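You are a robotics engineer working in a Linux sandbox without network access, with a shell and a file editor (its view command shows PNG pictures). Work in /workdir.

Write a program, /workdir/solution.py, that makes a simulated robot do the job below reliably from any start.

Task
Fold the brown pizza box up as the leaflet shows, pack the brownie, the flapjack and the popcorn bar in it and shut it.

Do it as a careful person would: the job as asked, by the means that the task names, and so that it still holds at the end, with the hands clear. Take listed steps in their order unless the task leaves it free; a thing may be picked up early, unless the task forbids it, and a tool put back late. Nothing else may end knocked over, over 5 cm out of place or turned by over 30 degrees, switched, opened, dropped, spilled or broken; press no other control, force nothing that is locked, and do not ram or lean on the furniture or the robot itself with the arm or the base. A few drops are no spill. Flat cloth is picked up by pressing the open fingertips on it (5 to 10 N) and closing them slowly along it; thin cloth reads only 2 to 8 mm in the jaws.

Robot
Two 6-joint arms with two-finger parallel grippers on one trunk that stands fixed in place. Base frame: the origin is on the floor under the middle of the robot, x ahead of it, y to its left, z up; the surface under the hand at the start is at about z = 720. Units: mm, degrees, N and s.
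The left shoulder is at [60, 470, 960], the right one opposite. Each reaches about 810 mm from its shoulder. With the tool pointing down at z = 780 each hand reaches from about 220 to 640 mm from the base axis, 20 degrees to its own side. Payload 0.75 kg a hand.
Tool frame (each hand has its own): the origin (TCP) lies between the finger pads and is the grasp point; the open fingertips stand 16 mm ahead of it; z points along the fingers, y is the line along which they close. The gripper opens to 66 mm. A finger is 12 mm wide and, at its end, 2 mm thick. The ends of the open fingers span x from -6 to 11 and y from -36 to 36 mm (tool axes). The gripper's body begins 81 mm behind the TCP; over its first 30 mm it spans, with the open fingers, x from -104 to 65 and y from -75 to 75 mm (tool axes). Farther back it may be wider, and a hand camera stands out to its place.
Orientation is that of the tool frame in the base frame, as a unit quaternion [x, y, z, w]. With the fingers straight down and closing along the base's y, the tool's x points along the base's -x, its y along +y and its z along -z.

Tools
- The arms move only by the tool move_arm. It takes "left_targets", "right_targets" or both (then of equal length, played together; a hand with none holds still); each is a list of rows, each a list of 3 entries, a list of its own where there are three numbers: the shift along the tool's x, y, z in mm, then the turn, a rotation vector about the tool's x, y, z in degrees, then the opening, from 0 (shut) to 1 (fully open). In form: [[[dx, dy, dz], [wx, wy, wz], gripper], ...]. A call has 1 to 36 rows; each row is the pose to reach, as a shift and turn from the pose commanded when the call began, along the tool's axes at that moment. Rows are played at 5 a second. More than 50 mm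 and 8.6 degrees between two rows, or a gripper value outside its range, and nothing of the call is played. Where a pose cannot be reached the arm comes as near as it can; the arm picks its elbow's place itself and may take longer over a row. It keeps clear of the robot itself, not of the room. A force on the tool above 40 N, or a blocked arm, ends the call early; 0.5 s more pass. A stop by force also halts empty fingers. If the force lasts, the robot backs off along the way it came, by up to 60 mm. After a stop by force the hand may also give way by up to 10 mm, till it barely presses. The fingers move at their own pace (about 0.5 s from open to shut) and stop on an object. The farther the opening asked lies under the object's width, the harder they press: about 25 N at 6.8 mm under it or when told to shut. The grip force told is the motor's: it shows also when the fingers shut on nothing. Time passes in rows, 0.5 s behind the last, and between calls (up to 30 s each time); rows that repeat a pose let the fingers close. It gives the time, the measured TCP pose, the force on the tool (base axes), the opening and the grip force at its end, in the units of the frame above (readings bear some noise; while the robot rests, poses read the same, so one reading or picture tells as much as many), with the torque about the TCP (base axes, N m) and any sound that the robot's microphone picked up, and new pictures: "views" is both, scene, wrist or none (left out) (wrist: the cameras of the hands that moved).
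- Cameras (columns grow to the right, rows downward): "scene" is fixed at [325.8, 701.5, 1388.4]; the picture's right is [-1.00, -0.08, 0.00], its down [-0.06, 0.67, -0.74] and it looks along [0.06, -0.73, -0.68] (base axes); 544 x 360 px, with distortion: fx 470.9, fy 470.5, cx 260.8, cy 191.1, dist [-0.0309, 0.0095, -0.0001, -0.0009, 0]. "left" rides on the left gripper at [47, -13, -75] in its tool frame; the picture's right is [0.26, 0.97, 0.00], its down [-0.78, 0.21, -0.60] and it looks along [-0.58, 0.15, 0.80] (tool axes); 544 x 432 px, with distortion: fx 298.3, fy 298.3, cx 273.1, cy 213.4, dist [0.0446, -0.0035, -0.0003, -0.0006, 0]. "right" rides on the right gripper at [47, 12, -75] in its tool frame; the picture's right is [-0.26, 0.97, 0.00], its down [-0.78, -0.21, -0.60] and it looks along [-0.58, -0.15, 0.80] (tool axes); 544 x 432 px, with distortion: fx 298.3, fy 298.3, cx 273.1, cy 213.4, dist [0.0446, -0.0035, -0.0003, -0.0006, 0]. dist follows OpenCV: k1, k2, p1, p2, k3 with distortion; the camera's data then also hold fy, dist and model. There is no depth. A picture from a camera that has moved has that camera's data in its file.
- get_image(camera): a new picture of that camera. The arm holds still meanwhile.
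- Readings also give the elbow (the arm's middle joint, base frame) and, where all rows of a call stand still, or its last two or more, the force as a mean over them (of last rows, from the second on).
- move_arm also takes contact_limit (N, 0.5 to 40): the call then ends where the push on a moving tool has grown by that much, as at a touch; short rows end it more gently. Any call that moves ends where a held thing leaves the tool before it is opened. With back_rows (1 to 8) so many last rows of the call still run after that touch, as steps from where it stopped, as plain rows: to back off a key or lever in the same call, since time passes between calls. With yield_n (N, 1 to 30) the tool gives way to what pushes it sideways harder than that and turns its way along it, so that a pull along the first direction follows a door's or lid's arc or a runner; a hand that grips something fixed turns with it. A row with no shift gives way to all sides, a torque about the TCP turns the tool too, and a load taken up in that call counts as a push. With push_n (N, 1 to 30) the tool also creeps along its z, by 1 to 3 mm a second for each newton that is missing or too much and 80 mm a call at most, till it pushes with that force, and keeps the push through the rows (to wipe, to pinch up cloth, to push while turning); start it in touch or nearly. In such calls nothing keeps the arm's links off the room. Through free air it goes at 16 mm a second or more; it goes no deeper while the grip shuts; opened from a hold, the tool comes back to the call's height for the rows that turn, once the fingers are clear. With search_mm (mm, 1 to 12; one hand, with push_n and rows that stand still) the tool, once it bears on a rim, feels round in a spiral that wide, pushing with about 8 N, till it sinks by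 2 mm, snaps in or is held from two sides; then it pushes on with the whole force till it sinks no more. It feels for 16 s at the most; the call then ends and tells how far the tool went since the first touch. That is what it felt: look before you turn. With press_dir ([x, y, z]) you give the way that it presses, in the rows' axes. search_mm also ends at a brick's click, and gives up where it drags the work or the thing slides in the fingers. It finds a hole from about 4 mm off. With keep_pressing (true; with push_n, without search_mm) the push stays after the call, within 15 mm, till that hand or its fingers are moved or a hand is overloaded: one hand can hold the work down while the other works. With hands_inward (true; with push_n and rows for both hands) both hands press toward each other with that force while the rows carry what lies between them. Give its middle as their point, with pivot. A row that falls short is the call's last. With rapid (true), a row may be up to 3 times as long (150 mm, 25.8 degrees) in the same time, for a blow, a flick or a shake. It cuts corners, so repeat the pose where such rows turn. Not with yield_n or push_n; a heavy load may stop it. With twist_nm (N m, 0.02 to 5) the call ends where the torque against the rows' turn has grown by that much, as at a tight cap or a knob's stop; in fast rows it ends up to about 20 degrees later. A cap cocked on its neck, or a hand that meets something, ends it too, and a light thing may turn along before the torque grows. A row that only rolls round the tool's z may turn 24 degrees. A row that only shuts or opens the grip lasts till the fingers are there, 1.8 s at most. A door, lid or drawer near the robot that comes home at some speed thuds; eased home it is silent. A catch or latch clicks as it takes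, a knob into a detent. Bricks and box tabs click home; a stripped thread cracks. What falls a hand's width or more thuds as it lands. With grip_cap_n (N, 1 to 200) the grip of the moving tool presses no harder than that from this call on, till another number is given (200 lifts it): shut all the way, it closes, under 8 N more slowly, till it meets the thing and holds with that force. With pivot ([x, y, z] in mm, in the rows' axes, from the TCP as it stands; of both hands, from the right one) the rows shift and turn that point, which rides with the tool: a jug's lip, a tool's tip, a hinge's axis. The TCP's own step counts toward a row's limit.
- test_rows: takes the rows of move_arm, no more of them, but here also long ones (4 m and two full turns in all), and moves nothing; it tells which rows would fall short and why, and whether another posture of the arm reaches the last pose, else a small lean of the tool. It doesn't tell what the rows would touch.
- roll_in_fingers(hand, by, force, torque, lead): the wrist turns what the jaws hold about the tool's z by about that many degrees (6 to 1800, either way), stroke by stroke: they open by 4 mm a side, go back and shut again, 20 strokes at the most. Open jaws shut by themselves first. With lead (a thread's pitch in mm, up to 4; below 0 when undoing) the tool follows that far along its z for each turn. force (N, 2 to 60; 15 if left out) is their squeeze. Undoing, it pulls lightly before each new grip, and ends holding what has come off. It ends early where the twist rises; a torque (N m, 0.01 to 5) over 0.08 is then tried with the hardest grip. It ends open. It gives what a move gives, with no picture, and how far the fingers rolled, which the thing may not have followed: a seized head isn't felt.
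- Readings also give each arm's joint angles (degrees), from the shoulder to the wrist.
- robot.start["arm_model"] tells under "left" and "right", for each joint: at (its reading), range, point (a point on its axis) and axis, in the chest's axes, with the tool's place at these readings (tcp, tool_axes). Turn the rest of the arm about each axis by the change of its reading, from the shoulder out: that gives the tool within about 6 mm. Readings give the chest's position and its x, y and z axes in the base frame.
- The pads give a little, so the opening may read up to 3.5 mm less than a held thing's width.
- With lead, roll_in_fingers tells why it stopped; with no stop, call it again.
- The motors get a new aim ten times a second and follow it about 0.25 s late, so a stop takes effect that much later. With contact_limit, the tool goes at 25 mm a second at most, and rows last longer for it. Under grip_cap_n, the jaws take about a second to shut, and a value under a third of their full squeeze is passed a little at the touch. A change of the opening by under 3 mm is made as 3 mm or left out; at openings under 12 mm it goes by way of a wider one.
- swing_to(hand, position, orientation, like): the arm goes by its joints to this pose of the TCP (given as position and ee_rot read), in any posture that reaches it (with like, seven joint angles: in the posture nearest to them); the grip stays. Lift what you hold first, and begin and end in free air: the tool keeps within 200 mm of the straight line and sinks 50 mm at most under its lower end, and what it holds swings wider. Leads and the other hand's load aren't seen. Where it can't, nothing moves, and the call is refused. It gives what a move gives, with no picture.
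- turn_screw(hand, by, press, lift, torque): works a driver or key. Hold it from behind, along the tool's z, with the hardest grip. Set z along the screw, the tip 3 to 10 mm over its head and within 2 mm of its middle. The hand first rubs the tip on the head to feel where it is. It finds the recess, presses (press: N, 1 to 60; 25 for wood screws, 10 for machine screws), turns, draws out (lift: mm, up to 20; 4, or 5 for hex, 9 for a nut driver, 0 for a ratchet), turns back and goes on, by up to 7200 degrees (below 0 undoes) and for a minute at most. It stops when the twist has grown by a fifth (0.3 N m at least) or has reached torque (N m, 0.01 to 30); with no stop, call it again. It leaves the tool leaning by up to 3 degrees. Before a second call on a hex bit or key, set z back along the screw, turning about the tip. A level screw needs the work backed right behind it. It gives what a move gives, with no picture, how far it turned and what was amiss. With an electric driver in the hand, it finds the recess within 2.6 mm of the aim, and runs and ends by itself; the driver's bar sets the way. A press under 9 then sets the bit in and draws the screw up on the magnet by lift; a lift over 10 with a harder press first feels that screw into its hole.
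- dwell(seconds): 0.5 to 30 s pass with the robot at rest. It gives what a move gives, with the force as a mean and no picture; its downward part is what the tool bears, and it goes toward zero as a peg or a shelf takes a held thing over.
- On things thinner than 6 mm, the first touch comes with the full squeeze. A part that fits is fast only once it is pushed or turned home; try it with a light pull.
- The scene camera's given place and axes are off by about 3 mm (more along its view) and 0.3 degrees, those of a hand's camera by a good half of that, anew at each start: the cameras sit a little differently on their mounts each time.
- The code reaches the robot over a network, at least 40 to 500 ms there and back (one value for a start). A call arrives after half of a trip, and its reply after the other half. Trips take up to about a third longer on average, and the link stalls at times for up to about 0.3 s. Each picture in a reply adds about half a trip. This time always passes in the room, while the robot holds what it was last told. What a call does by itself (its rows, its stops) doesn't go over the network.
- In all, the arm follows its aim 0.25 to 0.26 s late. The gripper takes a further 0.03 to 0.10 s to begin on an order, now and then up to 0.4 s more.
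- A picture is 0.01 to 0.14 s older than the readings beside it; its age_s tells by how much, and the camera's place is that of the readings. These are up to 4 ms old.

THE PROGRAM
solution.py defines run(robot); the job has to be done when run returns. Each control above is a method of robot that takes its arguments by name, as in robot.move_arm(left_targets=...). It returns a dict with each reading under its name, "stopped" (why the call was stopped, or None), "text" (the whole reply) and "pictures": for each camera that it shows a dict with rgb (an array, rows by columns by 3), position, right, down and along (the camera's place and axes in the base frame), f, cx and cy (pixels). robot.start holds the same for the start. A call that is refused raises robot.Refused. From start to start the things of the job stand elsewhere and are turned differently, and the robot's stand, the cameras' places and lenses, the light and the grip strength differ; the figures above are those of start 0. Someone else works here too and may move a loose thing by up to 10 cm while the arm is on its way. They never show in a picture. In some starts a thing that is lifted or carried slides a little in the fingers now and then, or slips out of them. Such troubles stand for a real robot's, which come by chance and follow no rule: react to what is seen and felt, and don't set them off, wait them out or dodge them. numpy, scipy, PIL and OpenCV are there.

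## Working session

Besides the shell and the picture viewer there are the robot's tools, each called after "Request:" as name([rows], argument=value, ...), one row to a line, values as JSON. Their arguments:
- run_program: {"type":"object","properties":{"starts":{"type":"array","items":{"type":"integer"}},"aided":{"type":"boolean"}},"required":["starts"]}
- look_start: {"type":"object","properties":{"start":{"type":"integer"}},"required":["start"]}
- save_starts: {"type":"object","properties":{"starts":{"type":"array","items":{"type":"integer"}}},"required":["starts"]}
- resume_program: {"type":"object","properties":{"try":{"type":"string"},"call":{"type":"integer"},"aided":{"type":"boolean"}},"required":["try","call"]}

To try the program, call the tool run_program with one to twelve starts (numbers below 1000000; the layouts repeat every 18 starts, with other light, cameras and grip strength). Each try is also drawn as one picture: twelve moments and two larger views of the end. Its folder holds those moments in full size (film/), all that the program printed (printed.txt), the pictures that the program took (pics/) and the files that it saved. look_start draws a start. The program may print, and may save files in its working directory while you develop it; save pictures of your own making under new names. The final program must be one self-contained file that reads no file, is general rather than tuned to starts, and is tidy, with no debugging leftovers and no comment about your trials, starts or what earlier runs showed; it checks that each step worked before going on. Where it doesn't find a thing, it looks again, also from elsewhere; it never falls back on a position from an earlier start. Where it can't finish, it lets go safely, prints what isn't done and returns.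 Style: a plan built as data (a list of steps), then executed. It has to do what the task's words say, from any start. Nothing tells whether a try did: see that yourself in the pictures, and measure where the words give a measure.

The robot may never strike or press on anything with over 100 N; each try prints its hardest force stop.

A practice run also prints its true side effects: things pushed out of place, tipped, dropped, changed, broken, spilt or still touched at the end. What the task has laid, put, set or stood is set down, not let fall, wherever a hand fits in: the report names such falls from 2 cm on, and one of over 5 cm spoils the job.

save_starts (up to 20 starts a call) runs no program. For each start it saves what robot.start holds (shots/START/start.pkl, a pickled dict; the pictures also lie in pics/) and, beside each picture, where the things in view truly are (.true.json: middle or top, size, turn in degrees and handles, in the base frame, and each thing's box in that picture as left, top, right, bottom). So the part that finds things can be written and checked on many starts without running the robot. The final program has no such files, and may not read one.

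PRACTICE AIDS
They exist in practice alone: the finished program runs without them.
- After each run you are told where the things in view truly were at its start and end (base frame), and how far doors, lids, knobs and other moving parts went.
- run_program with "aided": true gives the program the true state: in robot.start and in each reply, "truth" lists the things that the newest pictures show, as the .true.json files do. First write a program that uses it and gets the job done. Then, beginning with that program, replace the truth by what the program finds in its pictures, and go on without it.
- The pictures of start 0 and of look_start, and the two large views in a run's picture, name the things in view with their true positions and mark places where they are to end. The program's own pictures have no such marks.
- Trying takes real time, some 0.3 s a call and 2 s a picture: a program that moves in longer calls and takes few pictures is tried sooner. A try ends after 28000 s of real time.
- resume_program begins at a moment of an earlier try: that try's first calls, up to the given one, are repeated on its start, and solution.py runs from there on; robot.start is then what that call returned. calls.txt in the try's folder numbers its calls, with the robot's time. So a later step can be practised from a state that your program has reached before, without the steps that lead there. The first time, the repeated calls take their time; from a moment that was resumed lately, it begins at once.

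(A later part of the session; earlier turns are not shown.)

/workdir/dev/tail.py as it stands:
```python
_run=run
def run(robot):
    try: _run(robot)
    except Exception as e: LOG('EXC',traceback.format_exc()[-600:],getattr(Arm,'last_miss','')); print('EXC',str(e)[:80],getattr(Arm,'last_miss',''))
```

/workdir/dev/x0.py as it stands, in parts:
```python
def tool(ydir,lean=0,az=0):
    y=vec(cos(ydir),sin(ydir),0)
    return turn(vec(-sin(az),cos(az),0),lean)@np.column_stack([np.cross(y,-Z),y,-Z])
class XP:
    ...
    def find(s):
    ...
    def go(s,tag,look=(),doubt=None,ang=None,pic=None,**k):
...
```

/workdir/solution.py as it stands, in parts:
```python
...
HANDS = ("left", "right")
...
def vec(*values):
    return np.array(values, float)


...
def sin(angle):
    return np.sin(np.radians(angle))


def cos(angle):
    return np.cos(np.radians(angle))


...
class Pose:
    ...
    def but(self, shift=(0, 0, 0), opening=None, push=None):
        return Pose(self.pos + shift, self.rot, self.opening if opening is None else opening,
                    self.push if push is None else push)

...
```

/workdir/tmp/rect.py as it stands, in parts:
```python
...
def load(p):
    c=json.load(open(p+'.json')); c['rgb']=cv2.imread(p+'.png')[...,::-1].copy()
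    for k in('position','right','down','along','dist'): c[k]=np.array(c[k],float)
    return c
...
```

View /workdir/start0/pics/000_scene.png

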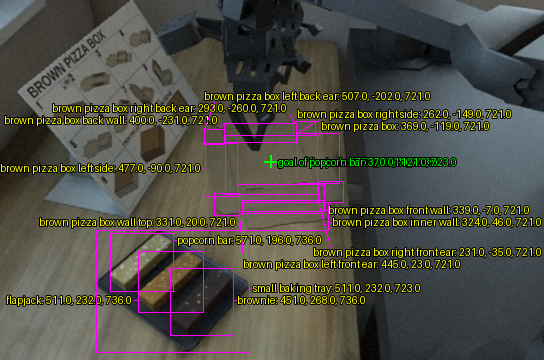

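View /workdir/start0/pics/000_right.png

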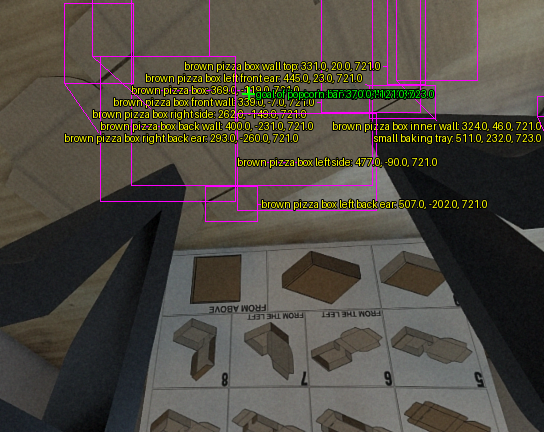

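```bash
cd /workdir && cat runs/017_start0/log.txt | cut -c1-200; ls runs/017_start0; python3 - <<'E'
import json
for c in ('scene',):
    d=json.load(open(f'shots/0/pics/000_{c}.true.json'))
    for t in d['things']: print(t)
E
```

```text
0 t0  sta  TRUE [369.0, -119.0, 721.0] 195.0 t0  
1 t2 find swi   
2 t3 find swi   
3 t0 find get  TRUE [369.0, -119.0, 721.0] 195.0 t0  
[np.float64(107.34773944073237), np.float64(66.26854434036821), np.float64(56.93273014866275)] EST [ 369.4 -116.2  197.6] 
4 t10 cal mov r5: e[ 2.6  2.6 -2.8] F[ 9.  3. -1.] T-0.03 g66.0/0.1  TRUE [369.0, -119.0, 721.0] 195.0 t0  
      EST [ 369.8 -120.1  194.5]  sup 0.89
5 t13 cal mov r9: e[-0.9 -1.5 -0.8] F[-10.  -3.  -2.] T0.09 g66.0/0.1  TRUE [369.0, -119.0, 721.0] 195.0 t0  
      EST [ 369.5 -119.8  194.4]  sup 0.93
6 t15 cal mov r7: e[0.2 0.1 0.1] F[8. 6. 1.] T-0.05 g66.0/0.0  TRUE [369.0, -119.0, 721.0] 195.0 t0  
      EST [ 368.7 -120.2  194.9]  sup 0.86
7 t17 above mov r6: e[-0.9 -2.   0.5] F[-7. -6. -3.] T0.06 g66.0/0.0  TRUE [369.0, -119.0, 721.0] 195.0 t0  
      EST [ 368.9 -120.1  195.2]  sup 0.90
8 t19 above mov r4: e[ 1.  -0.   1.6] F[-1. -1.  3.] T0.11 g66.0/0.0  TRUE [369.0, -119.0, 721.0] 195.0 t0  
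      EST [ 369.  -119.7  195.2]  sup 0.85
9 t22 down mov z[-0.9  2.3] r9: e[-0.2  1.1  1.1] F[ 3.  2. 21.] T0.74 g66.0/0.0   
10 t23 pinch mov z[-0.4  2.2] r5: e[2.1 0.9 1.4] F[10.  8. 25.] T-0.76 g63.0/11.9   
11 t25 a8 mov r6: e[2.  1.3 0.9] F[12.  7. 26.] T-0.95 g62.4/11.0   
12 t27 a18 mov r4: e[1.4 1.1 0.9] F[13.  8. 27.] T-0.82 g60.9/10.3   
13 t29 a28 mov r4: e[1.3 0.9 1. ] F[14. 10. 27.] T-0.57 g59.1/11.1   
14 t31 a43 mov r7: e[-3.  -0.3 -6. ] F[ 7.  4. 13.] T-0.02 g34.8/0.0  TRUE [372.0, -118.0, 721.0] 195.0 t0 NS=22 
15 t34 open mov z[-0.9  2.6] r13: e[-1.3 -1.4  1.2] F[-4. -4.  6.] T0.05 g65.1/0.1  TRUE [379.0, -115.0, 721.0] 194.0 t0 NS=22 
16 t36 pinch mov z[-0.1  2.1] r5: e[-2.  -1.3  1.2] F[ 4.  2. 18.] T-0.49 g45.6/10.2   
17 t38 a8 mov z[7.9 2.1] r6: e[-0.4 -0.9  0.2] F[ 6.  2. 18.] T-0.47 g42.0/10.0   
18 t40 a18 mov r4: e[ 0.9 -0.9 -0.6] F[10.  5. 24.] T-0.55 g41.4/10.8   
19 t41 a28 mov r4: e[ 1.6 -1.1 -0.7] F[12.  7. 24.] T-0.50 g41.1/10.8   
20 t43 a43 mov r7: e[ 2.3 -1.5 -0. ] F[14.  7. 22.] T-0.34 g40.5/11.4  TRUE [379.0, -115.0, 721.0] 195.0 t0 NS=69 
21 t45 close mov r6: e[ 4.4 -2.4  3.9] F[17.  9. 29.] T-0.19 g40.5/10.9  TRUE [380.0, -114.0, 721.0] 194.0 t0 NS=70 
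22 t49 close mov z[7.9 3.4] r15: e[ 4.9 -4.6  3.8] F[ 2. -3. 13.] T0.04 g39.9/12.6  TRUE [392.0, -111.0, 721.0] 193.0 t0 NS=34 
23 t50 open mov z[4.7 2.3] r5: e[-5.1  0.4  0.8] F[-7. -4.  0.] T-0.05 g60.3/1.1  TRUE [386.0, -116.0, 721.0] 194.0 t0 NS=33 
24 t58 close mov z[7.  2.1] r36: e[ 5.5 -2.1  2.8] F[11.  4. 23.] T-0.00 g42.9/12.1   
25 t63 close mov z[7.  2.2] r18: e[ 4.9 -2.4  2.8] F[11.  3. 24.] T-0.04 g42.9/11.7  TRUE [391.0, -112.0, 721.0] 194.0 t0 NS=36 
26 t64 open mov z[4.6 2.3] r5: e[-3.9  1.6  0.8] F[-8. -4.  1.] T-0.06 g60.3/0.6  TRUE [388.0, -115.0, 721.0] 194.0 t0 NS=35 
27 t72 close mov z[2.5 2.2] r36: e[-7.  -0.9  0.5] F[ 1.  0. 11.] T-0.34 g3.0/11.8   
28 t80 close mov z[2.4 2.2] r36: e[-6.9 -1.   0.5] F[-1. -1. 10.] T-0.32 g3.0/11.7   
29 t88 close mov z[2.5 2.2] r36: e[-6.8 -0.9  0.5] F[-1. -0. 10.] T-0.33 g3.0/11.5   
30 t96 close mov z[2.5 2.2] r36: e[-6.7 -0.9  0.5] F[-1. -1. 10.] T-0.28 g3.0/12.1   
31 t98 close mov z[2.5 2.2] r10: e[-6.7 -0.9  0.5] F[-2. -1. 11.] T-0.24 g3.0/11.7  TRUE [384.0, -113.0, 721.0] 195.0 t0 NS=89 
32 t100 open mov z[5.1 2.6] r5: e[-5.9  1.   1.1] F[-7. -4.  1.] T-0.13 g60.0/1.1  TRUE [389.0, -115.0, 721.0] 194.0 t0 NS=51 
33 t103 close mov z[6.  2.1] r10: e[-3.   0.5  0.2] F[ 7.  5. 18.] T-0.08 g9.3/0.7  TRUE [383.0, -115.0, 721.0] 195.0 t0 NS=101 
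34 t106 open mov z[4.8 2.3] r9: e[-4.5  1.9  0.9] F[-7. -4.  1.] T-0.10 g60.0/0.8  TRUE [388.0, -115.0, 721.0] 195.0 t0 NS=54 
35 t109 close mov z[8.  2.4] r15: e[-3.6  0.4 -0.6] F[ 7.  3. 16.] T0.04 g8.1/3.2  TRUE [383.0, -115.0, 721.0] 195.0 t0 NS=122 
36 t112 open mov z[4.8 2.3] r13: e[-4.8 -0.3  0.9] F[-7. -4.  1.] T-0.05 g60.6/0.7  TRUE [386.0, -113.0, 721.0] 196.0 t0 NS=63 
37 t114 up mov r4: e[-1.1  2.7 -2.1] F[-5. -3. -4.] T-0.03 g65.4/0.0  TRUE [385.0, -114.0, 722.0] 196.0 t0 NS=63 
38 t122 wait mov r36: e[-0.5  0.5  1.9] F[-3. -2. -3.] T0.04 g65.4/0.0   
39 t130 wait mov r35: e[-0.2  0.3  2.4] F[-3. -2. -2.] T0.02 g65.4/0.1  TRUE [385.0, -114.0, 722.0] 196.0 t0 NS=63 
calls.txt
film
film.png
left_000_.jpg
log.pkl
log.txt
pics
printed.txt
right_000_.jpg
right_003_find.jpg
right_004_cal.jpg
right_005_cal.jpg
right_006_cal.jpg
right_007_above.jpg
right_008_above.jpg
right_014_a43.jpg
right_015_open.jpg
right_020_a43.jpg
right_021_close.jpg
right_022_close.jpg
right_023_open.jpg
right_025_close.jpg
right_026_open.jpg
right_031_close.jpg
right_032_open.jpg
right_033_close.jpg
right_034_open.jpg
right_035_close.jpg
right_036_open.jpg
right_037_up.jpg
right_039_wait.jpg
scene_000_.jpg
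solution.py
{'name': 'brown pizza box', 'centre': [369.0, -119.0, 721.0], 'size': [173.0, 183.0, 3.0], 'yaw': -165.0, 'tilt': 0, 'foot_top_z': [720.0, 723.0], 'box': [225, 135, 317, 194]}
{'name': 'brownie', 'centre': [451.0, 268.0, 736.0], 'size': [118.0, 38.0, 24.0], 'yaw': -119.0, 'tilt': 0, 'foot_top_z': [724.0, 748.0], 'box': [170, 268, 233, 335]}
{'name': 'brown pizza box inside', 'top': [370.0, -121.0, 723.0], 'size': [146.0, 146.0], 'yaw': -165.0}
{'name': 'flapjack', 'centre': [511.0, 232.0, 736.0], 'size': [118.0, 38.0, 24.0], 'yaw': -123.0, 'tilt': 0, 'foot_top_z': [724.0, 748.0], 'box': [138, 251, 203, 312]}
{'name': 'popcorn bar', 'centre': [571.0, 196.0, 736.0], 'size': [118.0, 38.0, 24.0], 'yaw': -120.0, 'tilt': 0, 'foot_top_z': [724.0, 748.0], 'box': [110, 233, 173, 291]}
{'name': 'brown pizza box front wall', 'centre': [339.0, -7.0, 721.0], 'moves': 'turns', 'axis': [0.96, 0.26, 0.0], 'pivot': [345.0, -31.0, 721.0], 'now': -0.0, 'shut_open': [90.0, 0.0], 'box': [237, 184, 324, 211]}
{'name': 'brown pizza box wall top', 'centre': [331.0, 20.0, 721.0], 'moves': 'turns', 'axis': [0.96, 0.26, 0.0], 'pivot': [332.0, 16.0, 721.0], 'now': -0.0, 'shut_open': [90.0, 0.0], 'box': [242, 200, 323, 213]}
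{'name': 'brown pizza box right side', 'centre': [262.0, -149.0, 721.0], 'moves': 'turns', 'axis': [-0.26, 0.96, 0.0], 'pivot': [286.0, -142.0, 721.0], 'now': 0.0, 'shut_open': [90.0, 0.0], 'box': [297, 133, 339, 183]}
{'name': 'brown pizza box right front ear', 'centre': [231.0, -35.0, 721.0], 'handles': [[229.0, -12.0, 721.0]], 'moves': 'turns', 'axis': [0.96, 0.26, 0.0], 'pivot': [238.0, -64.0, 721.0], 'now': -0.0, 'shut_open': [90.0, 0.0], 'box': [318, 181, 343, 202]}
{'name': 'brown pizza box inner wall', 'centre': [324.0, 46.0, 721.0], 'handles': [[320.0, 62.0, 721.0]], 'moves': 'turns', 'axis': [0.96, 0.26, 0.0], 'pivot': [330.0, 23.0, 721.0], 'now': 0.0, 'shut_open': [90.0, 0.0], 'box': [243, 202, 328, 230]}
{'name': 'brown pizza box left side', 'centre': [477.0, -90.0, 721.0], 'moves': 'turns', 'axis': [0.26, -0.96, 0.0], 'pivot': [453.0, -96.0, 721.0], 'now': 0.0, 'shut_open': [90.0, 0.0], 'box': [205, 143, 237, 196]}
{'name': 'brown pizza box left front ear', 'centre': [445.0, 23.0, 721.0], 'handles': [[430.0, 43.0, 721.0]], 'moves': 'turns', 'axis': [0.96, 0.26, 0.0], 'pivot': [454.0, -5.0, 721.0], 'now': -0.0, 'shut_open': [90.0, 0.0], 'box': [214, 193, 239, 215]}
{'name': 'brown pizza box back wall', 'centre': [400.0, -231.0, 721.0], 'moves': 'turns', 'axis': [-0.96, -0.26, 0.0], 'pivot': [393.0, -208.0, 721.0], 'now': -0.0, 'shut_open': [90.0, 0.0], 'box': [224, 123, 296, 142]}
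{'name': 'brown pizza box right back ear', 'centre': [293.0, -260.0, 721.0], 'handles': [[302.0, -279.0, 721.0]], 'moves': 'turns', 'axis': [-0.96, -0.26, 0.0], 'pivot': [285.0, -234.0, 721.0], 'now': 0.0, 'shut_open': [90.0, 0.0], 'box': [293, 121, 315, 135]}
{'name': 'brown pizza box left back ear', 'centre': [507.0, -202.0, 721.0], 'handles': [[503.0, -224.0, 721.0]], 'moves': 'turns', 'axis': [-0.96, -0.26, 0.0], 'pivot': [500.0, -175.0, 721.0], 'now': 0.0, 'shut_open': [90.0, 0.0], 'box': [204, 129, 224, 144]}
{'name': 'small baking tray', 'centre': [511.0, 232.0, 723.0], 'size': [160.0, 220.0, 7.0], 'yaw': -121.0, 'tilt': 0, 'foot_top_z': [720.0, 727.0], 'box': [96, 230, 249, 352]}
```

```bash
cd /workdir && cat dev/e4.py; ls runs; grep -l "left" runs/01[1-5]*/log.txt; cut -c1-230 runs/013*/log.txt | tail -22; python3 - <<'E'
import json,glob
seen=set()
for f in sorted(glob.glob('shots/*/pics/000_*.true.json')):
    for t in json.load(open(f))['things']:
        if ('lid' in t['name'] or 'leaf' in t['name']) and t['name'] not in seen: seen.add(t['name']); print(f,t)
E
```

```text
def run(robot):
    b=XP(robot); b.find(); v=45
    RL=tool(180,38,-75); RR=tool(180,25,130)
    L=lambda *p,F=(0,0,0): b.P(p,RL,0,0,F)
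    R=lambda *p,F=(0,0,0),gc=None: b.P(p,RR,66,1,F,gc)
    def P(z,a,g,gc,f,u=73,fu=0): return b.P((-u,v,z),tool(180,2.1-a,180),g,-1,(fu,0,-f),gc)
    b.go('above',right=[P(100,0,66,66,0)],left=[b.P((30,-160,170),tool(240,15,-75),66)],free=True,look=HANDS)
    top=32
    b.go('above',right=[P(40,0,66,66,0)],left=[b.P((30,-130,110),RL,66)],free=True,look=HANDS)
    for k in range(4):
        b.go('above',right=[P(15,0,66,66,0)],free=True,look=['right'],doubt=[3,3,1])
        b.go('down',right=[P(2,0,66,66,0),P(2,0,66,66,18)],pace=6,hold=2)
        b.go('pinch',right=[P(2,0,63,0,18)],hold=5,grip_cap_n=9)
        b.go(f'a{top}',right=[P(2,a,63,0,18-a/8,73-.2*a,4) for a in range(4,top+1,4)],pace=6,pic='wrist')
        b.go('open',right=[P(2,top,66,66,0,68)],hold=3)
        b.go('up',right=[P(60,30,66,66,0),P(80,20,66,66,0),R(-145,v,80)],free=True,look=HANDS,doubt=[10,10,2])
        if b.rec.ang['far side']>8: break
    b.go('above',right=[R(-148,v,80),R(-148,v,20)],left=[L(30,-80,100),L(45,-10,25)],free=True,look=['right'],grip_cap_n=200)
    b.go('down',right=[R(-148,v,4)],left=[L(45,-10,3),L(45,-10,3,F=(0,0,-15))],pace=6,hold=2)
    def arc(a,r): return R(-86.5-r*cos(a)-1.4*sin(a),v,r*sin(a)+1.4-1.4*cos(a))
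    b.go('a75',right=[R(-130,v,4),R(-125,v,10),R(-118,v,18)]+[arc(a,36) for a in(45,60,75)],pace=6,hold=2,pic='wrist')
    b.go('rel',right=[R(-140,v,30)],pace=10,hold=2,pic='wrist')
    b.go('a100',right=[R(-110,v,25)]+[arc(a,33) for a in(75,90,100)],pace=6,hold=2,pic='wrist')
    b.go('rel',right=[R(-130,v,30)],pace=10,hold=2,pic='wrist')
    b.go('a100',right=[R(-110,v,25)]+[arc(a,33) for a in(75,90,100)],pace=6,hold=30,pic='wrist')
    b.go('rel',right=[R(-130,v,30)],pace=10,hold=2,pic='wrist')
    b.go('a125',right=[R(-100,v,25)]+[arc(a,33) for a in(90,105,125)],pace=6,hold=2,pic='wrist')
    b.go('rel',right=[R(-125,v,30)],pace=10,hold=2,pic='wrist')
    b.go('a155',right=[R(-100,v,25)]+[arc(a,33) for a in(90,105,120,135,155)],pace=6,hold=2,pic='both')
    b.go('rel',right=[arc(120,33),R(-125,v,30)],pace=10,hold=2,pic='both')
    b.go('wait',right=[R(-125,v,30)],hold=70,pic='wrist')
002_start0
003_start0
003_start12
003_start3
003_start6
004_start12
005_start0
006_start0
007_start0
008_start0
009_start0
010_start0
011_start0
012_start0
013_start0
014_start0
015_start0
016_start0
017_start0
18 t42 pinch mov z[2.5 0.4] r6: e[ 0.8 -1.4  1.5] F[-7. -3.  8.] g61.5/7.3   
19 t47 a32 mov r17: e[ 8.   3.7 -4.3] F[-0.  0. -1.] g22.8/0.1  TRUE [357.0, -123.0, 721.0] 193.0 t0 FS=8 
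20 t49 open mov r6: e[-2.8 -1.8  6.1] F[3. 3. 3.] g65.7/0.1   
21 t52 up mov r11: e[-1.4  1.7  2.6] F[14.  3.  1.] g65.7/0.0  TRUE [354.0, -123.0, 721.0] 193.0 t0 FS=8 
22 t0 up get  TRUE [354.0, -123.0, 721.0] 193.0 t0 FS=8 
      EST [ 352.4 -122.2  193. ] FS=7 sup 0.90
23 t54 above mov l7: e[-0.6 -1.6 -1.8] F[  2. -11.   4.] g0.0/19.6 r7: e[ 0.2 -0.3  1.7] F[5. 1. 2.] g65.7/0.0  TRUE [354.0, -123.0, 721.0] 193.0 t0 FS=8 
      EST [ 352.2 -122.5  192.9] FS=8 sup 0.90
24 t58 down mov z[1.2 1.2] l10: e[-0.5  2.   1.6] F[-0. -3. 12.] g0.0/19.9 r10: e[ 1.5 -0.3 -0.7] F[14.  4.  4.] g65.7/0.1   
25 t61 a75 mov r15: e[-8.5 10.8 -0.7] F[-16.  -0.  -6.] g66.0/1.0  TRUE [349.0, -128.0, 721.0] 190.0 t0 FS=52 
26 t63 rel mov r7: e[ 0.4 -0.5  0.1] F[14.  3.  3.] g65.7/0.0  TRUE [349.0, -128.0, 721.0] 190.0 t0 FS=23 
27 t67 a100 mov r14: e[-0.3  0.7 -1.4] F[-10.  -3.  -5.] g65.7/0.1  TRUE [349.0, -128.0, 721.0] 190.0 t0 FS=23 
28 t69 rel mov r7: e[1.1 0.2 0. ] F[12.  3.  3.] g65.7/0.1  TRUE [349.0, -128.0, 721.0] 190.0 t0 FS=23 
29 t77 a100 mov r36: e[-0.7  0.1 -0.7] F[-8. -3. -4.] g65.7/0.0   
30 t78 a100 mov r4: e[-0.9  0.  -0.7] F[-10.  -3.  -5.] g65.7/0.0  TRUE [349.0, -128.0, 721.0] 190.0 t0 FS=23 
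31 t80 rel mov r7: e[-0.5  0.4 -0.2] F[13.  3.  2.] g65.7/0.1  TRUE [349.0, -128.0, 721.0] 190.0 t0 FS=23 
32 t84 a125 mov r15: e[-0.5  0.7 -1. ] F[-10.  -3.  -4.] g65.7/0.0  TRUE [349.0, -128.0, 721.0] 190.0 t0 FS=23 
33 t86 rel mov r8: e[ 0.1  0.5 -0. ] F[12.  2.  2.] g65.7/0.0  TRUE [349.0, -128.0, 721.0] 190.0 t0 FS=23 
34 t91 a155 mov r18: e[-0.9 -0.1 -0.4] F[-6. -2. -1.] g65.7/0.0  TRUE [349.0, -128.0, 721.0] 190.0 t0 FS=23 
35 t94 rel mov r10: e[0.6 0.2 0.1] F[12.  3.  2.] g65.7/0.1  TRUE [349.0, -128.0, 721.0] 190.0 t0 FS=23 
36 t102 wait mov r36: e[-0.5  0.4 -0.2] F[8. 2. 1.] g65.7/0.0   
37 t109 wait mov r35: e[-0.9  0.5 -0.4] F[5. 1. 1.] g65.7/0.0  TRUE [349.0, -128.0, 721.0] 190.0 t0 FS=23 
shots/1/pics/000_left.true.json {'name': 'brown pizza box left lid wing', 'centre': [442.0, -274.0, 721.0], 'handles': [[459.0, -280.0, 721.0]], 'moves': 'turns', 'axis': [0.31, -0.95, 0.0], 'pivot': [423.0, -277.0, 721.0], 'now': 0.0, 'shut_open': [90.0, 0.0]}
shots/11/pics/000_left.true.json {'name': 'leaflet', 'centre': [704.0, -103.0, 853.0], 'size': [420.0, 193.0, 265.0], 'yaw': -92.0, 'tilt': 0, 'foot_top_z': [720.0, 985.0], 'box': [-7, 238, 28, 265]}
shots/15/pics/000_left.true.json {'name': 'brown pizza box lid', 'centre': [334.0, -328.0, 721.0], 'moves': 'turns', 'axis': [-0.99, -0.12, 0.0], 'pivot': [323.0, -242.0, 721.0], 'now': 0.0, 'shut_open': [90.0, 0.0]}
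shots/16/pics/000_left.true.json {'name': 'brown pizza box right lid wing', 'centre': [360.0, -420.0, 721.0], 'handles': [[345.0, -429.0, 721.0]], 'moves': 'turns', 'axis': [0.15, 0.99, 0.0], 'pivot': [379.0, -420.0, 721.0], 'now': 0.0, 'shut_open': [90.0, 0.0]}
```

```bash
cd /workdir && cat > dev/e7.py <<'E'
from scipy.optimize import brentq
def edge(L,d,th,phi):
    s,z=d+L*cos(th)+1.4*sin(th),L*sin(th)-1.4*cos(th)-0.8
    h=-s*sin(phi)+z*cos(phi); return s*cos(phi)+z*sin(phi)-.105*h,h
def run(robot):
    b=XP(robot); b.find(); v=30; W=49.2; d=13.5
    RL=tool(180,38,-75); RR=tool(180,25,130)
    L=lambda *p,F=(0,0,0): b.P(p,RL,0,0,F)
    R=lambda *p,F=(0,0,0),gc=None: b.P(p,RR,66,1,F,gc)
    def P(z,phi,g,gc,f): return b.P((d-86.5,v,z),tool(180,phi,0),g,-1,(0,0,-f),gc)
    def opening(h,phi): return edge(W,d,brentq(lambda t:edge(W,d,t,phi)[1]-h,-10,90+phi),phi)[0]
    b.go('above',right=[P(100,-2.6,66,66,0)],left=[b.P((30,-160,170),tool(240,15,-75),66)],free=True,look=HANDS)
    b.go('above',right=[P(40,-2.6,66,66,0)],left=[b.P((30,-130,110),RL,66)],free=True,look=HANDS)
    for tilt in (2.6,3.0,2.3,3.3):
        b.go('above',right=[P(15,-tilt,66,66,0)],free=True,look=['right'],doubt=[3,3,1])
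        b.go('down',right=[P(2,-tilt,66,66,0),P(2,-tilt,66,66,20)],pace=6,hold=1)
        g,h=edge(W,d,0,-tilt)
        b.go('pinch',right=[P(2,-tilt,g,0,20)],hold=4,grip_cap_n=12)
        b.go('roll',right=[P(2,a,opening(h,a),0,20) for a in (-2,-1,0,2,4,8,13,18,23,28,32)],pace=8,pic='wrist')
        b.go('open',right=[P(2,32,66,66,0)],hold=3)
        b.go('up',right=[P(60,30,66,66,0),P(80,20,66,66,0),R(-145,v,80)],free=True,look=HANDS,doubt=[10,10,2])
        if b.rec.ang['far side']>8: break
    b.go('above',right=[R(-148,v,80),R(-148,v,20)],left=[L(30,-80,100),L(10,-35,25)],free=True,look=['right'],grip_cap_n=200)
    b.go('down',right=[R(-148,v,4)],left=[L(10,-35,3),L(10,-35,3,F=(0,0,-20))],pace=6,hold=2)
    def arc(a):
        e=vec(-86.5-W*cos(a)-1.5*sin(a),v,1.5+W*sin(a)-1.5*cos(a)); f=max(a,65)
        p=e-18*vec(-cos(f),0,sin(f)); p[2]=max(p[2],4)
        return R(*p,F=np.interp(a,[20,50,90,180],[0,3,5,9])*vec(sin(a),0,cos(a)))
    last=20
    for top in (90,130,150,180,180):
        b.go(f'a{top}',right=[arc(a) for a in range(last,top+1,10)],pace=8,hold=3,pic='wrist'); last=30
        b.go('rel',right=[arc(a).but(push=(0,0,0)) for a in range(top,29,-10)],pace=12,hold=2,look=['right'],doubt=[5,5,2])
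    b.go('press',right=[arc(a) for a in range(30,181,10)]+[arc(180).but(push=(0,0,-20))],pace=8,hold=50,pic='both')
    b.go('rel',right=[arc(a).but(push=(0,0,0)) for a in range(180,29,-10)],pace=12,hold=2,pic='both')
E
cat src/p[1-5]*.py dev/hook.py dev/x0.py dev/e7.py dev/tail.py > solution.py; python3 tmp/dry.py 0
```

```text
dry ok 44 calls 107.0 s
```

Request:
run_program(starts=[0], aided=true)

```text
start 0: the program ran to its end; ended at 42 s after 18 calls; force stops 0; side effects: bake box left side is still touched; picture: runs/018_start0/film.png
truly, at the start (base frame, mm): brown pizza box middle [369.0, -119.0, 721.0], turned -165.0 degrees; brownie middle [451.0, 268.0, 736.0], turned -119.0 degrees; brown pizza box inside top [370.0, -121.0, 723.0], turned -165.0 degrees; flapjack middle [511.0, 232.0, 736.0], turned -123.0 degrees; popcorn bar middle [571.0, 196.0, 736.0], turned -120.0 degrees; brown pizza box front wall middle [339.0, -7.0, 721.0], turned to -0.0 degrees (shut 90.0, open 0.0); brown pizza box wall top middle [331.0, 20.0, 721.0], turned to -0.0 degrees (shut 90.0, open 0.0); brown pizza box right side middle [262.0, -149.0, 721.0], turned to 0.0 degrees (shut 90.0, open 0.0); brown pizza box right front ear middle [231.0, -35.0, 721.0], turned to -0.0 degrees (shut 90.0, open 0.0); brown pizza box inner wall middle [324.0, 46.0, 721.0], turned to 0.0 degrees (shut 90.0, open 0.0); brown pizza box left side middle [477.0, -90.0, 721.0], turned to 0.0 degrees (shut 90.0, open 0.0); brown pizza box left front ear middle [445.0, 23.0, 721.0], turned to -0.0 degrees (shut 90.0, open 0.0); brown pizza box back wall middle [400.0, -231.0, 721.0], turned to -0.0 degrees (shut 90.0, open 0.0); brown pizza box right back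 ear middle [293.0, -260.0, 721.0], turned to 0.0 degrees (shut 90.0, open 0.0); brown pizza box left back ear middle [507.0, -202.0, 721.0], turned to 0.0 degrees (shut 90.0, open 0.0); small baking tray middle [511.0, 232.0, 723.0], turned -121.0 degrees
truly, at the end (base frame, mm): brown pizza box middle [359.0, -124.0, 721.0], turned -165.0 degrees; brownie middle [451.0, 268.0, 736.0], turned -119.0 degrees; brown pizza box inside top [359.0, -125.0, 723.0], turned -165.0 degrees; flapjack middle [511.0, 232.0, 736.0], turned -123.0 degrees; popcorn bar middle [571.0, 196.0, 736.0], turned -120.0 degrees; brown pizza box left side middle [466.0, -95.0, 722.0], turned to 0.6 degrees (shut 90.0, open 0.0); brown pizza box left back ear middle [496.0, -207.0, 722.0], turned to 0.3 degrees (shut 90.0, open 0.0); brown pizza box wall top middle [321.0, 16.0, 722.0], turned to -0.0 degrees (shut 90.0, open 0.0); brown pizza box front wall middle [328.0, -11.0, 722.0], turned to 0.2 degrees (shut 90.0, open 0.0); brown pizza box inner wall middle [314.0, 42.0, 722.0], turned to -0.0 degrees (shut 90.0, open 0.0); brown pizza box back wall middle [389.0, -236.0, 722.0], turned to 0.1 degrees (shut 90.0, open 0.0); brown pizza box right front ear middle [221.0, -39.0, 722.0], turned to 0.0 degrees (shut 90.0, open 0.0); brown pizza box left front ear middle [435.0, 19.0, 722.0], turned to 0.3 degrees (shut 90.0, open 0.0); brown pizza box left lid wing middle [516.0, -320.0, 722.0], turned to 0.0 degrees (shut 90.0, open 0.0); brown pizza box right side middle [251.0, -152.0, 722.0], turned to 0.1 degrees (shut 90.0, open 0.0); leaflet middle [692.0, -143.0, 853.0], turned -100.0 degrees
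truly, parts that move: brown pizza box front wall turns from 90 (shut) to 0 (open) degrees: -0 at the start, -0 to 0.3 on the way, 0.2 at the end; brown pizza box wall top turns from 90 (shut) to 0 (open) degrees: -0 at the start, -0 to -0 on the way, -0 at the end; brown pizza box right side turns from 90 (shut) to 0 (open) degrees: 0 at the start, 0 to 0.1 on the way, 0.1 at the end; brown pizza box right front ear turns from 90 (shut) to 0 (open) degrees: -0 at the start, -0 to -0 on the way, 0 at the end; brown pizza box inner wall turns from 90 (shut) to 0 (open) degrees: 0 at the start, 0 to 0 on the way, -0 at the end; brown pizza box left side turns from 90 (shut) to 0 (open) degrees: 0 at the start, 0 to 0.6 on the way, 0.6 at the end; brown pizza box left front ear turns from 90 (shut) to 0 (open) degrees: -0 at the start, -0 to 0.3 on the way, 0.3 at the end; brown pizza box back wall turns from 90 (shut) to 0 (open) degrees: -0 at the start, -0 to 0.1 on the way, 0.1 at the end
EXC the right arm does not reach ('roll', 'right', array([ 46.4,  39.5, 101.8, -56.4,  18.9, 171.2]))
```

```bash
cd /workdir && tail -n +14 runs/018_start0/log.txt | cut -c1-200
```

```text
8 t20 above mov l11: e[ 0.1 -0.4 -0.2] F[1. 2. 4.] T-0.01 g66.0/0.0 r11: e[-0.4  0.4 -0.5] F[ 1. -0.  3.] T0.06 g66.0/0.1  TRUE [369.0, -119.0, 721.0] 195.0 t0  
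      EST [ 368.1 -120.   195. ]  sup 0.89
9 t22 above mov r2: e[-0.9  0.3 -0.3] F[-3. -1.  3.] T0.10 g66.0/0.1  TRUE [369.0, -119.0, 721.0] 195.0 t0  
      EST [ 367.8 -120.7  195. ]  sup 0.84
10 t24 down mov z[2.6 0. ] r9: e[-1.1  0.   1.7] F[-8. -5. 17.] T0.13 g65.7/0.0   
11 t26 pinch mov z[2.9 0.7] r5: e[-1.1  0.5  2.1] F[-0.  0.  4.] T-0.13 g54.9/6.0   
12 t30 roll mov z[6.4 6.4] r16: e[ 10.6   3.  -10.3] F[-4. -2.  1.] T0.01 g0.0/0.1  TRUE [370.0, -120.0, 721.0] 194.0 t0  
13 t33 open mov r8: e[-2.8 -1.   7.4] F[6. 4. 1.] T0.01 g66.0/0.1   
14 t36 up mov r12: e[0.7 0.  0.2] F[18.  4.  2.] T-0.07 g66.0/0.1  TRUE [359.0, -123.0, 721.0] 195.0 t0  
15 t0 up get  TRUE [359.0, -123.0, 721.0] 195.0 t0  
      EST [ 357.4 -123.5  194.7]  sup 0.92
16 t38 above mov r5: e[ 1.7 -2.5 -3.3] F[-14.  -5.  -5.] T0.10 g66.0/0.0  TRUE [359.0, -123.0, 721.0] 195.0 t0  
      EST [ 357.3 -125.6  194.7]  sup 0.86
17 t41 down mov z[3.1 0.1] r9: e[-1.1 -0.7  2.3] F[ 3. -0. 19.] T-0.49 g65.4/0.0   
18 t42 pinch mov z[3.  0.6] r5: e[-1.8 -0.2  2.3] F[-14.  -5.   8.] T0.37 g58.5/11.4   
EXC eback (most recent call last):
  File "solution.py", line 817, in run
    try: _run(robot)
         ~~~~^^^^^^^
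  File "solution.py", line 799, in run
    b.go('roll',right=[P(2,a,opening(h,a),0,20) for a in (-2,-1,0,2,4,8,13,18,23,28,32)],pace=8,pic='wrist')
    ~~~~^^^^^^^^^^^^^^^^^^^^^^^^^^^^^^^^^^^^^^^^^^^^^^^^^^^^^^^^^^^^^^^^^^^^^^^^^^^^^^^^^^^^^^^^^^^^^^^^^^^^
  File "solution.py", line 775, in go
    s.rig.move(paths,**k)
    ~~~~~~~~~~^^^^^^^^^^^
  File "solution.py", line 686, in move
    raise Trouble(f"the {hand} arm does not reach")
<run_path>.Trouble: the right arm does not reach
 ('roll', 'right', array([ 46.4,  39.5, 101.8, -56.4,  18.9, 171.2]))
```

```bash
cd /workdir && cat > dev/e7.py <<'E'
def run(robot):
    b=XP(robot); b.find(); v=30; W=49.2; d=13.5
    RL=tool(180,38,-75); RR=tool(180,15,130)
    L=lambda *p,F=(0,0,0): b.P(p,RL,0,0,F)
    R=lambda *p,F=(0,0,0),gc=None: b.P(p,RR,66,1,F,gc)
    b.go('above',right=[R(-142,v,100)],left=[b.P((30,-160,170),tool(240,15,-75),66)],free=True,look=HANDS)
    b.go('above',right=[R(-142,v,40)],left=[b.P((40,-100,110),RL,66)],free=True,look=HANDS)
    b.go('above',left=[L(45,-20,60),L(45,10,20)],free=True)
    b.go('down',left=[L(45,10,3),L(45,10,3,F=(0,0,-22))],pace=6,hold=1)
    for push in (9,12,7,14):
        b.go('above',right=[R(-142,v,15)],free=True,look=['right'],doubt=[3,3,1])
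        b.go('down',right=[R(-142,v,0),R(-142,v,0,F=(0,0,-6))],pace=6,hold=1)
        b.go('push',right=[R(-135.7,v,0,F=(4,0,-6)),R(-134,v,0,F=(push+3,0,-5))],pace=3,hold=1,pic='wrist')
        def A(a): return R(-86.5-47.5*cos(a),v,47.5*sin(a),F=push*vec(cos(a),0,-sin(a))+min(a/15,2.5)*vec(sin(a),0,cos(a)))
        b.go('lift',right=[A(a) for a in (1,3,6,10,15)],pace=5,pic='wrist')
        if b.rec.ang['far side']>4: b.go('lift',right=[A(a) for a in range(20,61,5)],pace=6,pic='wrist')
        b.go('up',right=[R(-125,v,70),R(-145,v,70)],free=True,look=['right'],doubt=[10,10,2])
        if b.rec.ang['far side']>8: break
    b.go('above',right=[R(-148,v,20)],left=[L(45,10,25),L(10,-35,25)],free=True,look=['right'],grip_cap_n=200)
    b.go('down',right=[R(-148,v,4)],left=[L(10,-35,3),L(10,-35,3,F=(0,0,-20))],pace=6,hold=2)
    def arc(a):
        e=vec(-86.5-W*cos(a)-1.5*sin(a),v,1.5+W*sin(a)-1.5*cos(a)); f=max(a,73)
        p=e-15*vec(-cos(f),0,sin(f)); p[2]=max(p[2],4)
        return R(*p,F=np.interp(a,[20,50,90,180],[0,3,5,9])*vec(sin(a),0,cos(a)))
    last=20
    for top in (90,130,150,180,180):
        b.go(f'a{top}',right=[arc(a) for a in range(last,top+1,10)],pace=8,hold=3,pic='wrist'); last=30
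        b.go('rel',right=[arc(a).but(push=(0,0,0)) for a in range(top,29,-10)],pace=12,hold=2,look=['right'],doubt=[5,5,2])
    b.go('press',right=[arc(a) for a in range(30,181,10)]+[arc(180).but(push=(0,0,-20))],pace=8,hold=50,pic='both')
    b.go('rel',right=[arc(a).but(push=(0,0,0)) for a in range(180,29,-10)],pace=12,hold=2,pic='both')
E
cat src/p[1-5]*.py dev/hook.py dev/x0.py dev/e7.py dev/tail.py > solution.py; python3 tmp/dry.py 0
```

```text
dry ok 43 calls 90.6 s
```

Request:
run_program(starts=[0], aided=true)

```text
start 0: the program ran to its end; ended at 130 s after 44 calls; force stops 0; side effects: bake box is still touched; picture: runs/019_start0/film.png
truly, at the start (base frame, mm): brown pizza box middle [369.0, -119.0, 721.0], turned -165.0 degrees; brownie middle [451.0, 268.0, 736.0], turned -119.0 degrees; brown pizza box inside top [370.0, -121.0, 723.0], turned -165.0 degrees; flapjack middle [511.0, 232.0, 736.0], turned -123.0 degrees; popcorn bar middle [571.0, 196.0, 736.0], turned -120.0 degrees; brown pizza box front wall middle [339.0, -7.0, 721.0], turned to -0.0 degrees (shut 90.0, open 0.0); brown pizza box wall top middle [331.0, 20.0, 721.0], turned to -0.0 degrees (shut 90.0, open 0.0); brown pizza box right side middle [262.0, -149.0, 721.0], turned to 0.0 degrees (shut 90.0, open 0.0); brown pizza box right front ear middle [231.0, -35.0, 721.0], turned to -0.0 degrees (shut 90.0, open 0.0); brown pizza box inner wall middle [324.0, 46.0, 721.0], turned to 0.0 degrees (shut 90.0, open 0.0); brown pizza box left side middle [477.0, -90.0, 721.0], turned to 0.0 degrees (shut 90.0, open 0.0); brown pizza box left front ear middle [445.0, 23.0, 721.0], turned to -0.0 degrees (shut 90.0, open 0.0); brown pizza box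 back wall middle [400.0, -231.0, 721.0], turned to -0.0 degrees (shut 90.0, open 0.0); brown pizza box right back ear middle [293.0, -260.0, 721.0], turned to 0.0 degrees (shut 90.0, open 0.0); brown pizza box left back ear middle [507.0, -202.0, 721.0], turned to 0.0 degrees (shut 90.0, open 0.0); small baking tray middle [511.0, 232.0, 723.0], turned -121.0 degrees
truly, at the end (base frame, mm): brown pizza box middle [347.0, -124.0, 721.0], turned -172.0 degrees; brownie middle [451.0, 268.0, 736.0], turned -119.0 degrees; brown pizza box inside top [347.0, -125.0, 723.0], turned -172.0 degrees; flapjack middle [511.0, 232.0, 736.0], turned -123.0 degrees; popcorn bar middle [571.0, 196.0, 736.0], turned -120.0 degrees; brown pizza box left side middle [433.0, -111.0, 746.0], turned to 87.9 degrees (shut 90.0, open 0.0); brown pizza box left back ear middle [457.0, -224.0, 746.0], turned to -14.9 degrees (shut 90.0, open 0.0); brown pizza box front wall middle [330.0, -8.0, 722.0], turned to 0.1 degrees (shut 90.0, open 0.0); brown pizza box right side middle [237.0, -139.0, 722.0], turned to 0.2 degrees (shut 90.0, open 0.0); brown pizza box wall top middle [326.0, 19.0, 722.0], turned to -0.0 degrees (shut 90.0, open 0.0); brown pizza box back wall middle [363.0, -239.0, 722.0], turned to 0.1 degrees (shut 90.0, open 0.0); brown pizza box right front ear middle [220.0, -23.0, 722.0], turned to 0.0 degrees (shut 90.0, open 0.0); brown pizza box left front ear middle [424.0, 5.0, 746.0], turned to -15.0 degrees (shut 90.0, open 0.0); brown pizza box inner wall middle [322.0, 46.0, 722.0], turned to -0.0 degrees (shut 90.0, open 0.0); brown pizza box right back ear middle [253.0, -254.0, 722.0], turned to 0.1 degrees (shut 90.0, open 0.0); brown pizza box left lid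 wing middle [480.0, -337.0, 722.0], turned to 0.0 degrees (shut 90.0, open 0.0)
truly, parts that move: brown pizza box front wall turns from 90 (shut) to 0 (open) degrees: -0 at the start, -0 to 0.2 on the way, 0.1 at the end; brown pizza box wall top turns from 90 (shut) to 0 (open) degrees: -0 at the start, -0 to -0 on the way, -0 at the end; brown pizza box right side turns from 90 (shut) to 0 (open) degrees: 0 at the start, 0 to 0.2 on the way, 0.2 at the end; brown pizza box right front ear turns from 90 (shut) to 0 (open) degrees: -0 at the start, -0 to -0 on the way, 0 at the end; brown pizza box inner wall turns from 90 (shut) to 0 (open) degrees: 0 at the start, 0 to 0 on the way, -0 at the end; brown pizza box left side turns from 90 (shut) to 0 (open) degrees: 0 at the start, 0 to 147.6 on the way, 87.9 at the end; brown pizza box left front ear turns from 90 (shut) to 0 (open) degrees: -0 at the start, -31.2 to -0 on the way, -15 at the end; brown pizza box back wall turns from 90 (shut) to 0 (open) degrees: -0 at the start, -0 to 0.1 on the way, 0.1 at the end
```

```bash
cd /workdir && tail -n +17 runs/019_start0/log.txt | cut -c1-200
```

```text
10 t24 down mov z[1.2 1.2] l9: e[3.5 1.2 1.7] F[ 2. -1. 16.] T-0.10 g0.0/17.6   
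11 t25 above mov r2: e[ 1.6  1.1 -2.4] F[6. 1. 3.] T0.06 g66.0/0.0  TRUE [369.0, -119.0, 721.0] 195.0 t0  
      EST [ 367.3 -119.7  195. ]  sup 0.86
12 t27 down mov r6: e[-2.7  1.   2.5] F[14.  6. 10.] T-0.18 g65.1/0.0   
13 t29 push mov r6: e[0.6 2.1 3. ] F[-20.  -3.  -1.] T-0.45 g66.0/0.3  TRUE [368.0, -119.0, 721.0] 195.0 t0  
14 t31 lift mov r7: e[ 2.7  3.6 -2.8] F[-21.  -3.  -7.] T-0.40 g66.0/0.6  TRUE [365.0, -120.0, 721.0] 195.0 t0 FS=7 
15 t34 lift mov r10: e[14.8 -7.3 -9.7] F[-13.  -4.  -5.] T0.07 g66.0/0.1  TRUE [363.0, -122.0, 721.0] 194.0 t0  
16 t35 up mov r4: e[-1.4  0.7  1.8] F[15.  4.  2.] T-0.05 g66.0/0.1  TRUE [363.0, -122.0, 721.0] 194.0 t0  
      EST [ 360.7 -122.9  193.8]  sup 0.94
17 t36 above mov r3: e[-1.5 -1.   0.7] F[-2. -0.  3.] T0.06 g66.0/0.3  TRUE [363.0, -122.0, 721.0] 194.0 t0  
      EST [ 360.4 -123.2  193.5]  sup 0.90
18 t39 down mov r6: e[-0.5 -0.8  2.6] F[-2. -0. 12.] T-0.31 g65.1/0.0   
19 t41 push mov r7: e[3.1 2.2 3.6] F[-22.  -3.  -2.] T-0.57 g66.0/0.5  TRUE [359.0, -123.0, 721.0] 193.0 t0  
20 t43 lift mov r7: e[ 4.9  4.4 -2.3] F[-22.  -3.  -6.] T-0.46 g66.0/0.3  TRUE [357.0, -125.0, 721.0] 193.0 t0 FS=7 
21 t46 lift mov r10: e[ 22.9  -8.2 -14.6] F[-12.  -5.  -4.] T0.09 g66.0/0.0  TRUE [354.0, -127.0, 721.0] 192.0 t0 FS=2 
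22 t47 up mov r5: e[ 2.9 -0.6 -2. ] F[14.  4.  2.] T-0.06 g66.0/0.0  TRUE [354.0, -127.0, 721.0] 192.0 t0 FS=2 
      EST [ 352.3 -128.   192. ] FS=6 sup 0.96
23 t49 above mov r3: e[-1.9 -0.8 -0.1] F[-2. -1.  3.] T0.05 g66.0/0.0  TRUE [354.0, -127.0, 721.0] 192.0 t0 FS=2 
      EST [ 352.  -128.   191.9] FS=5 sup 0.92
24 t51 down mov r6: e[-0.4 -0.1  2.8] F[ 7.  2. 12.] T-0.44 g65.4/0.0   
25 t52 push mov r6: e[-0.5  1.6  3.3] F[-19.  -4.  -2.] T-0.52 g66.0/0.8  TRUE [354.0, -127.0, 721.0] 192.0 t0 FS=2 
26 t55 lift mov r7: e[-0.3  2.5  1.4] F[-19.  -4.  -7.] T-0.40 g66.0/0.5  TRUE [354.0, -127.0, 721.0] 192.0 t0 FS=15 
27 t57 lift mov r10: e[0.9 5.  0.4] F[-14.  -2.  -2.] T-0.19 g66.0/0.1  TRUE [353.0, -128.0, 721.0] 191.0 t0 FS=59 
28 t59 up mov r4: e[1.6 1.5 2. ] F[13.  5.  1.] T-0.04 g66.0/0.0  TRUE [353.0, -128.0, 721.0] 191.0 t0 FS=27 
      EST [ 350.6 -129.5  190.9] FS=27 sup 0.90
29 t61 above mov l8: e[-4.3  0.7  0.8] F[-3. 12. -6.] T0.02 g0.0/17.3 r8: e[ 0.7 -1.3 -1.2] F[ 0. -1.  3.] T0.05 g66.0/0.2  TRUE [354.0, -122.0, 721.0] 191.0 t0 FS=27 
      EST [ 350.7 -128.2  190.9] FS=27 sup 0.81
30 t64 down mov z[1.5 1.5] l11: e[-2.9  0.   1.9] F[-0.  2. 14.] T-0.17 g0.0/17.0 r11: e[-2.5 -1.5  0.9] F[11.  4.  3.] T-0.06 g66.0/0.0   
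31 t69 a90 mov r17: e[-0.6  2.1 -0.9] F[-13.  -3.  -6.] T0.01 g66.0/0.0  TRUE [350.0, -122.0, 721.0] 190.0 t0 FS=81 
32 t71 rel mov r10: e[-1.2  0.4  0.8] F[10.  3.  3.] T-0.02 g66.0/0.1  TRUE [350.0, -122.0, 721.0] 190.0 t0 FS=41 
      EST [ 347.4 -124.5  189. ] FS=41 sup 0.90
33 t76 a130 mov r18: e[-1.8  1.9  2.8] F[-12.  -2.   0.] T-0.04 g66.0/0.0  TRUE [348.0, -123.0, 721.0] 189.0 t0 FS=122 
34 t79 rel mov r14: e[-0.4 -0.6  0.5] F[10.  4.  3.] T0.06 g66.0/0.0  TRUE [348.0, -123.0, 721.0] 189.0 t0 FS=63 
      EST [ 345.1 -124.4  188.1] FS=64 sup 0.84
35 t84 a150 mov r20: e[-4.3 -0.   6.7] F[-8. -1.  8.] T-0.21 g66.0/0.1  TRUE [348.0, -123.0, 721.0] 189.0 t0 FS=137 FBE=-5 FFE=-5 
36 t88 rel mov r16: e[-1.7 -0.5  1.2] F[10.  4.  3.] T-0.08 g66.0/0.2  TRUE [348.0, -123.0, 721.0] 189.0 t0 FS=74 FBE=-1 FFE=-1 
      EST [ 342.1 -125.8  188.9] FS=72 FFE=-1 FBE=-1 sup 0.70
37 t94 a180 mov r23: e[-16.2  -2.3  14. ] F[-6.  0. 21.] T-0.51 g66.0/0.1  TRUE [348.0, -123.0, 721.0] 188.0 t0 FS=142 FBE=-16 FFE=-16 
38 t98 rel mov r19: e[-1.1 -1.   0.3] F[11.  3.  2.] T-0.05 g66.0/0.0  TRUE [347.0, -124.0, 721.0] 188.0 t0 FS=80 FBE=-4 FFE=-4 
      EST [ 343.2 -125.2  188.2] FS=80 FFE=-4 FBE=-4 sup 0.86
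39 t104 a180 mov r23: e[-16.   -3.3  13.4] F[-5.  0. 20.] T-0.47 g66.0/0.1  TRUE [347.0, -123.0, 721.0] 188.0 t0 FS=142 FBE=-16 FFE=-16 
40 t108 rel mov r19: e[-0.7 -0.3  1.2] F[10.  4.  3.] T-0.05 g66.0/0.1  TRUE [347.0, -124.0, 721.0] 188.0 t0 FS=83 FBE=-5 FFE=-5 
      EST [ 343.1 -125.5  188.1] FS=83 FFE=-5 FBE=-5 sup 0.83
41 t116 press mov r36: e[-15.9  -2.2  11.7] F[-4. -0. 24.] T-0.56 g66.0/0.2   
42 t124 press mov r36: e[-15.3  -2.2  10.8] F[-5.  0. 23.] T-0.56 g66.0/0.0   
43 t125 press mov r1: e[-15.2  -2.2  10.7] F[-4.  1. 24.] T-0.59 g66.0/0.1  TRUE [347.0, -123.0, 721.0] 188.0 t0 FS=148 FBE=-31 FFE=-31 
44 t130 rel mov r22: e[-1.3 -0.8  0.4] F[10.  4.  3.] T-0.03 g66.0/0.1  TRUE [347.0, -124.0, 721.0] 188.0 t0 FS=88 FBE=-15 FFE=-15 
```

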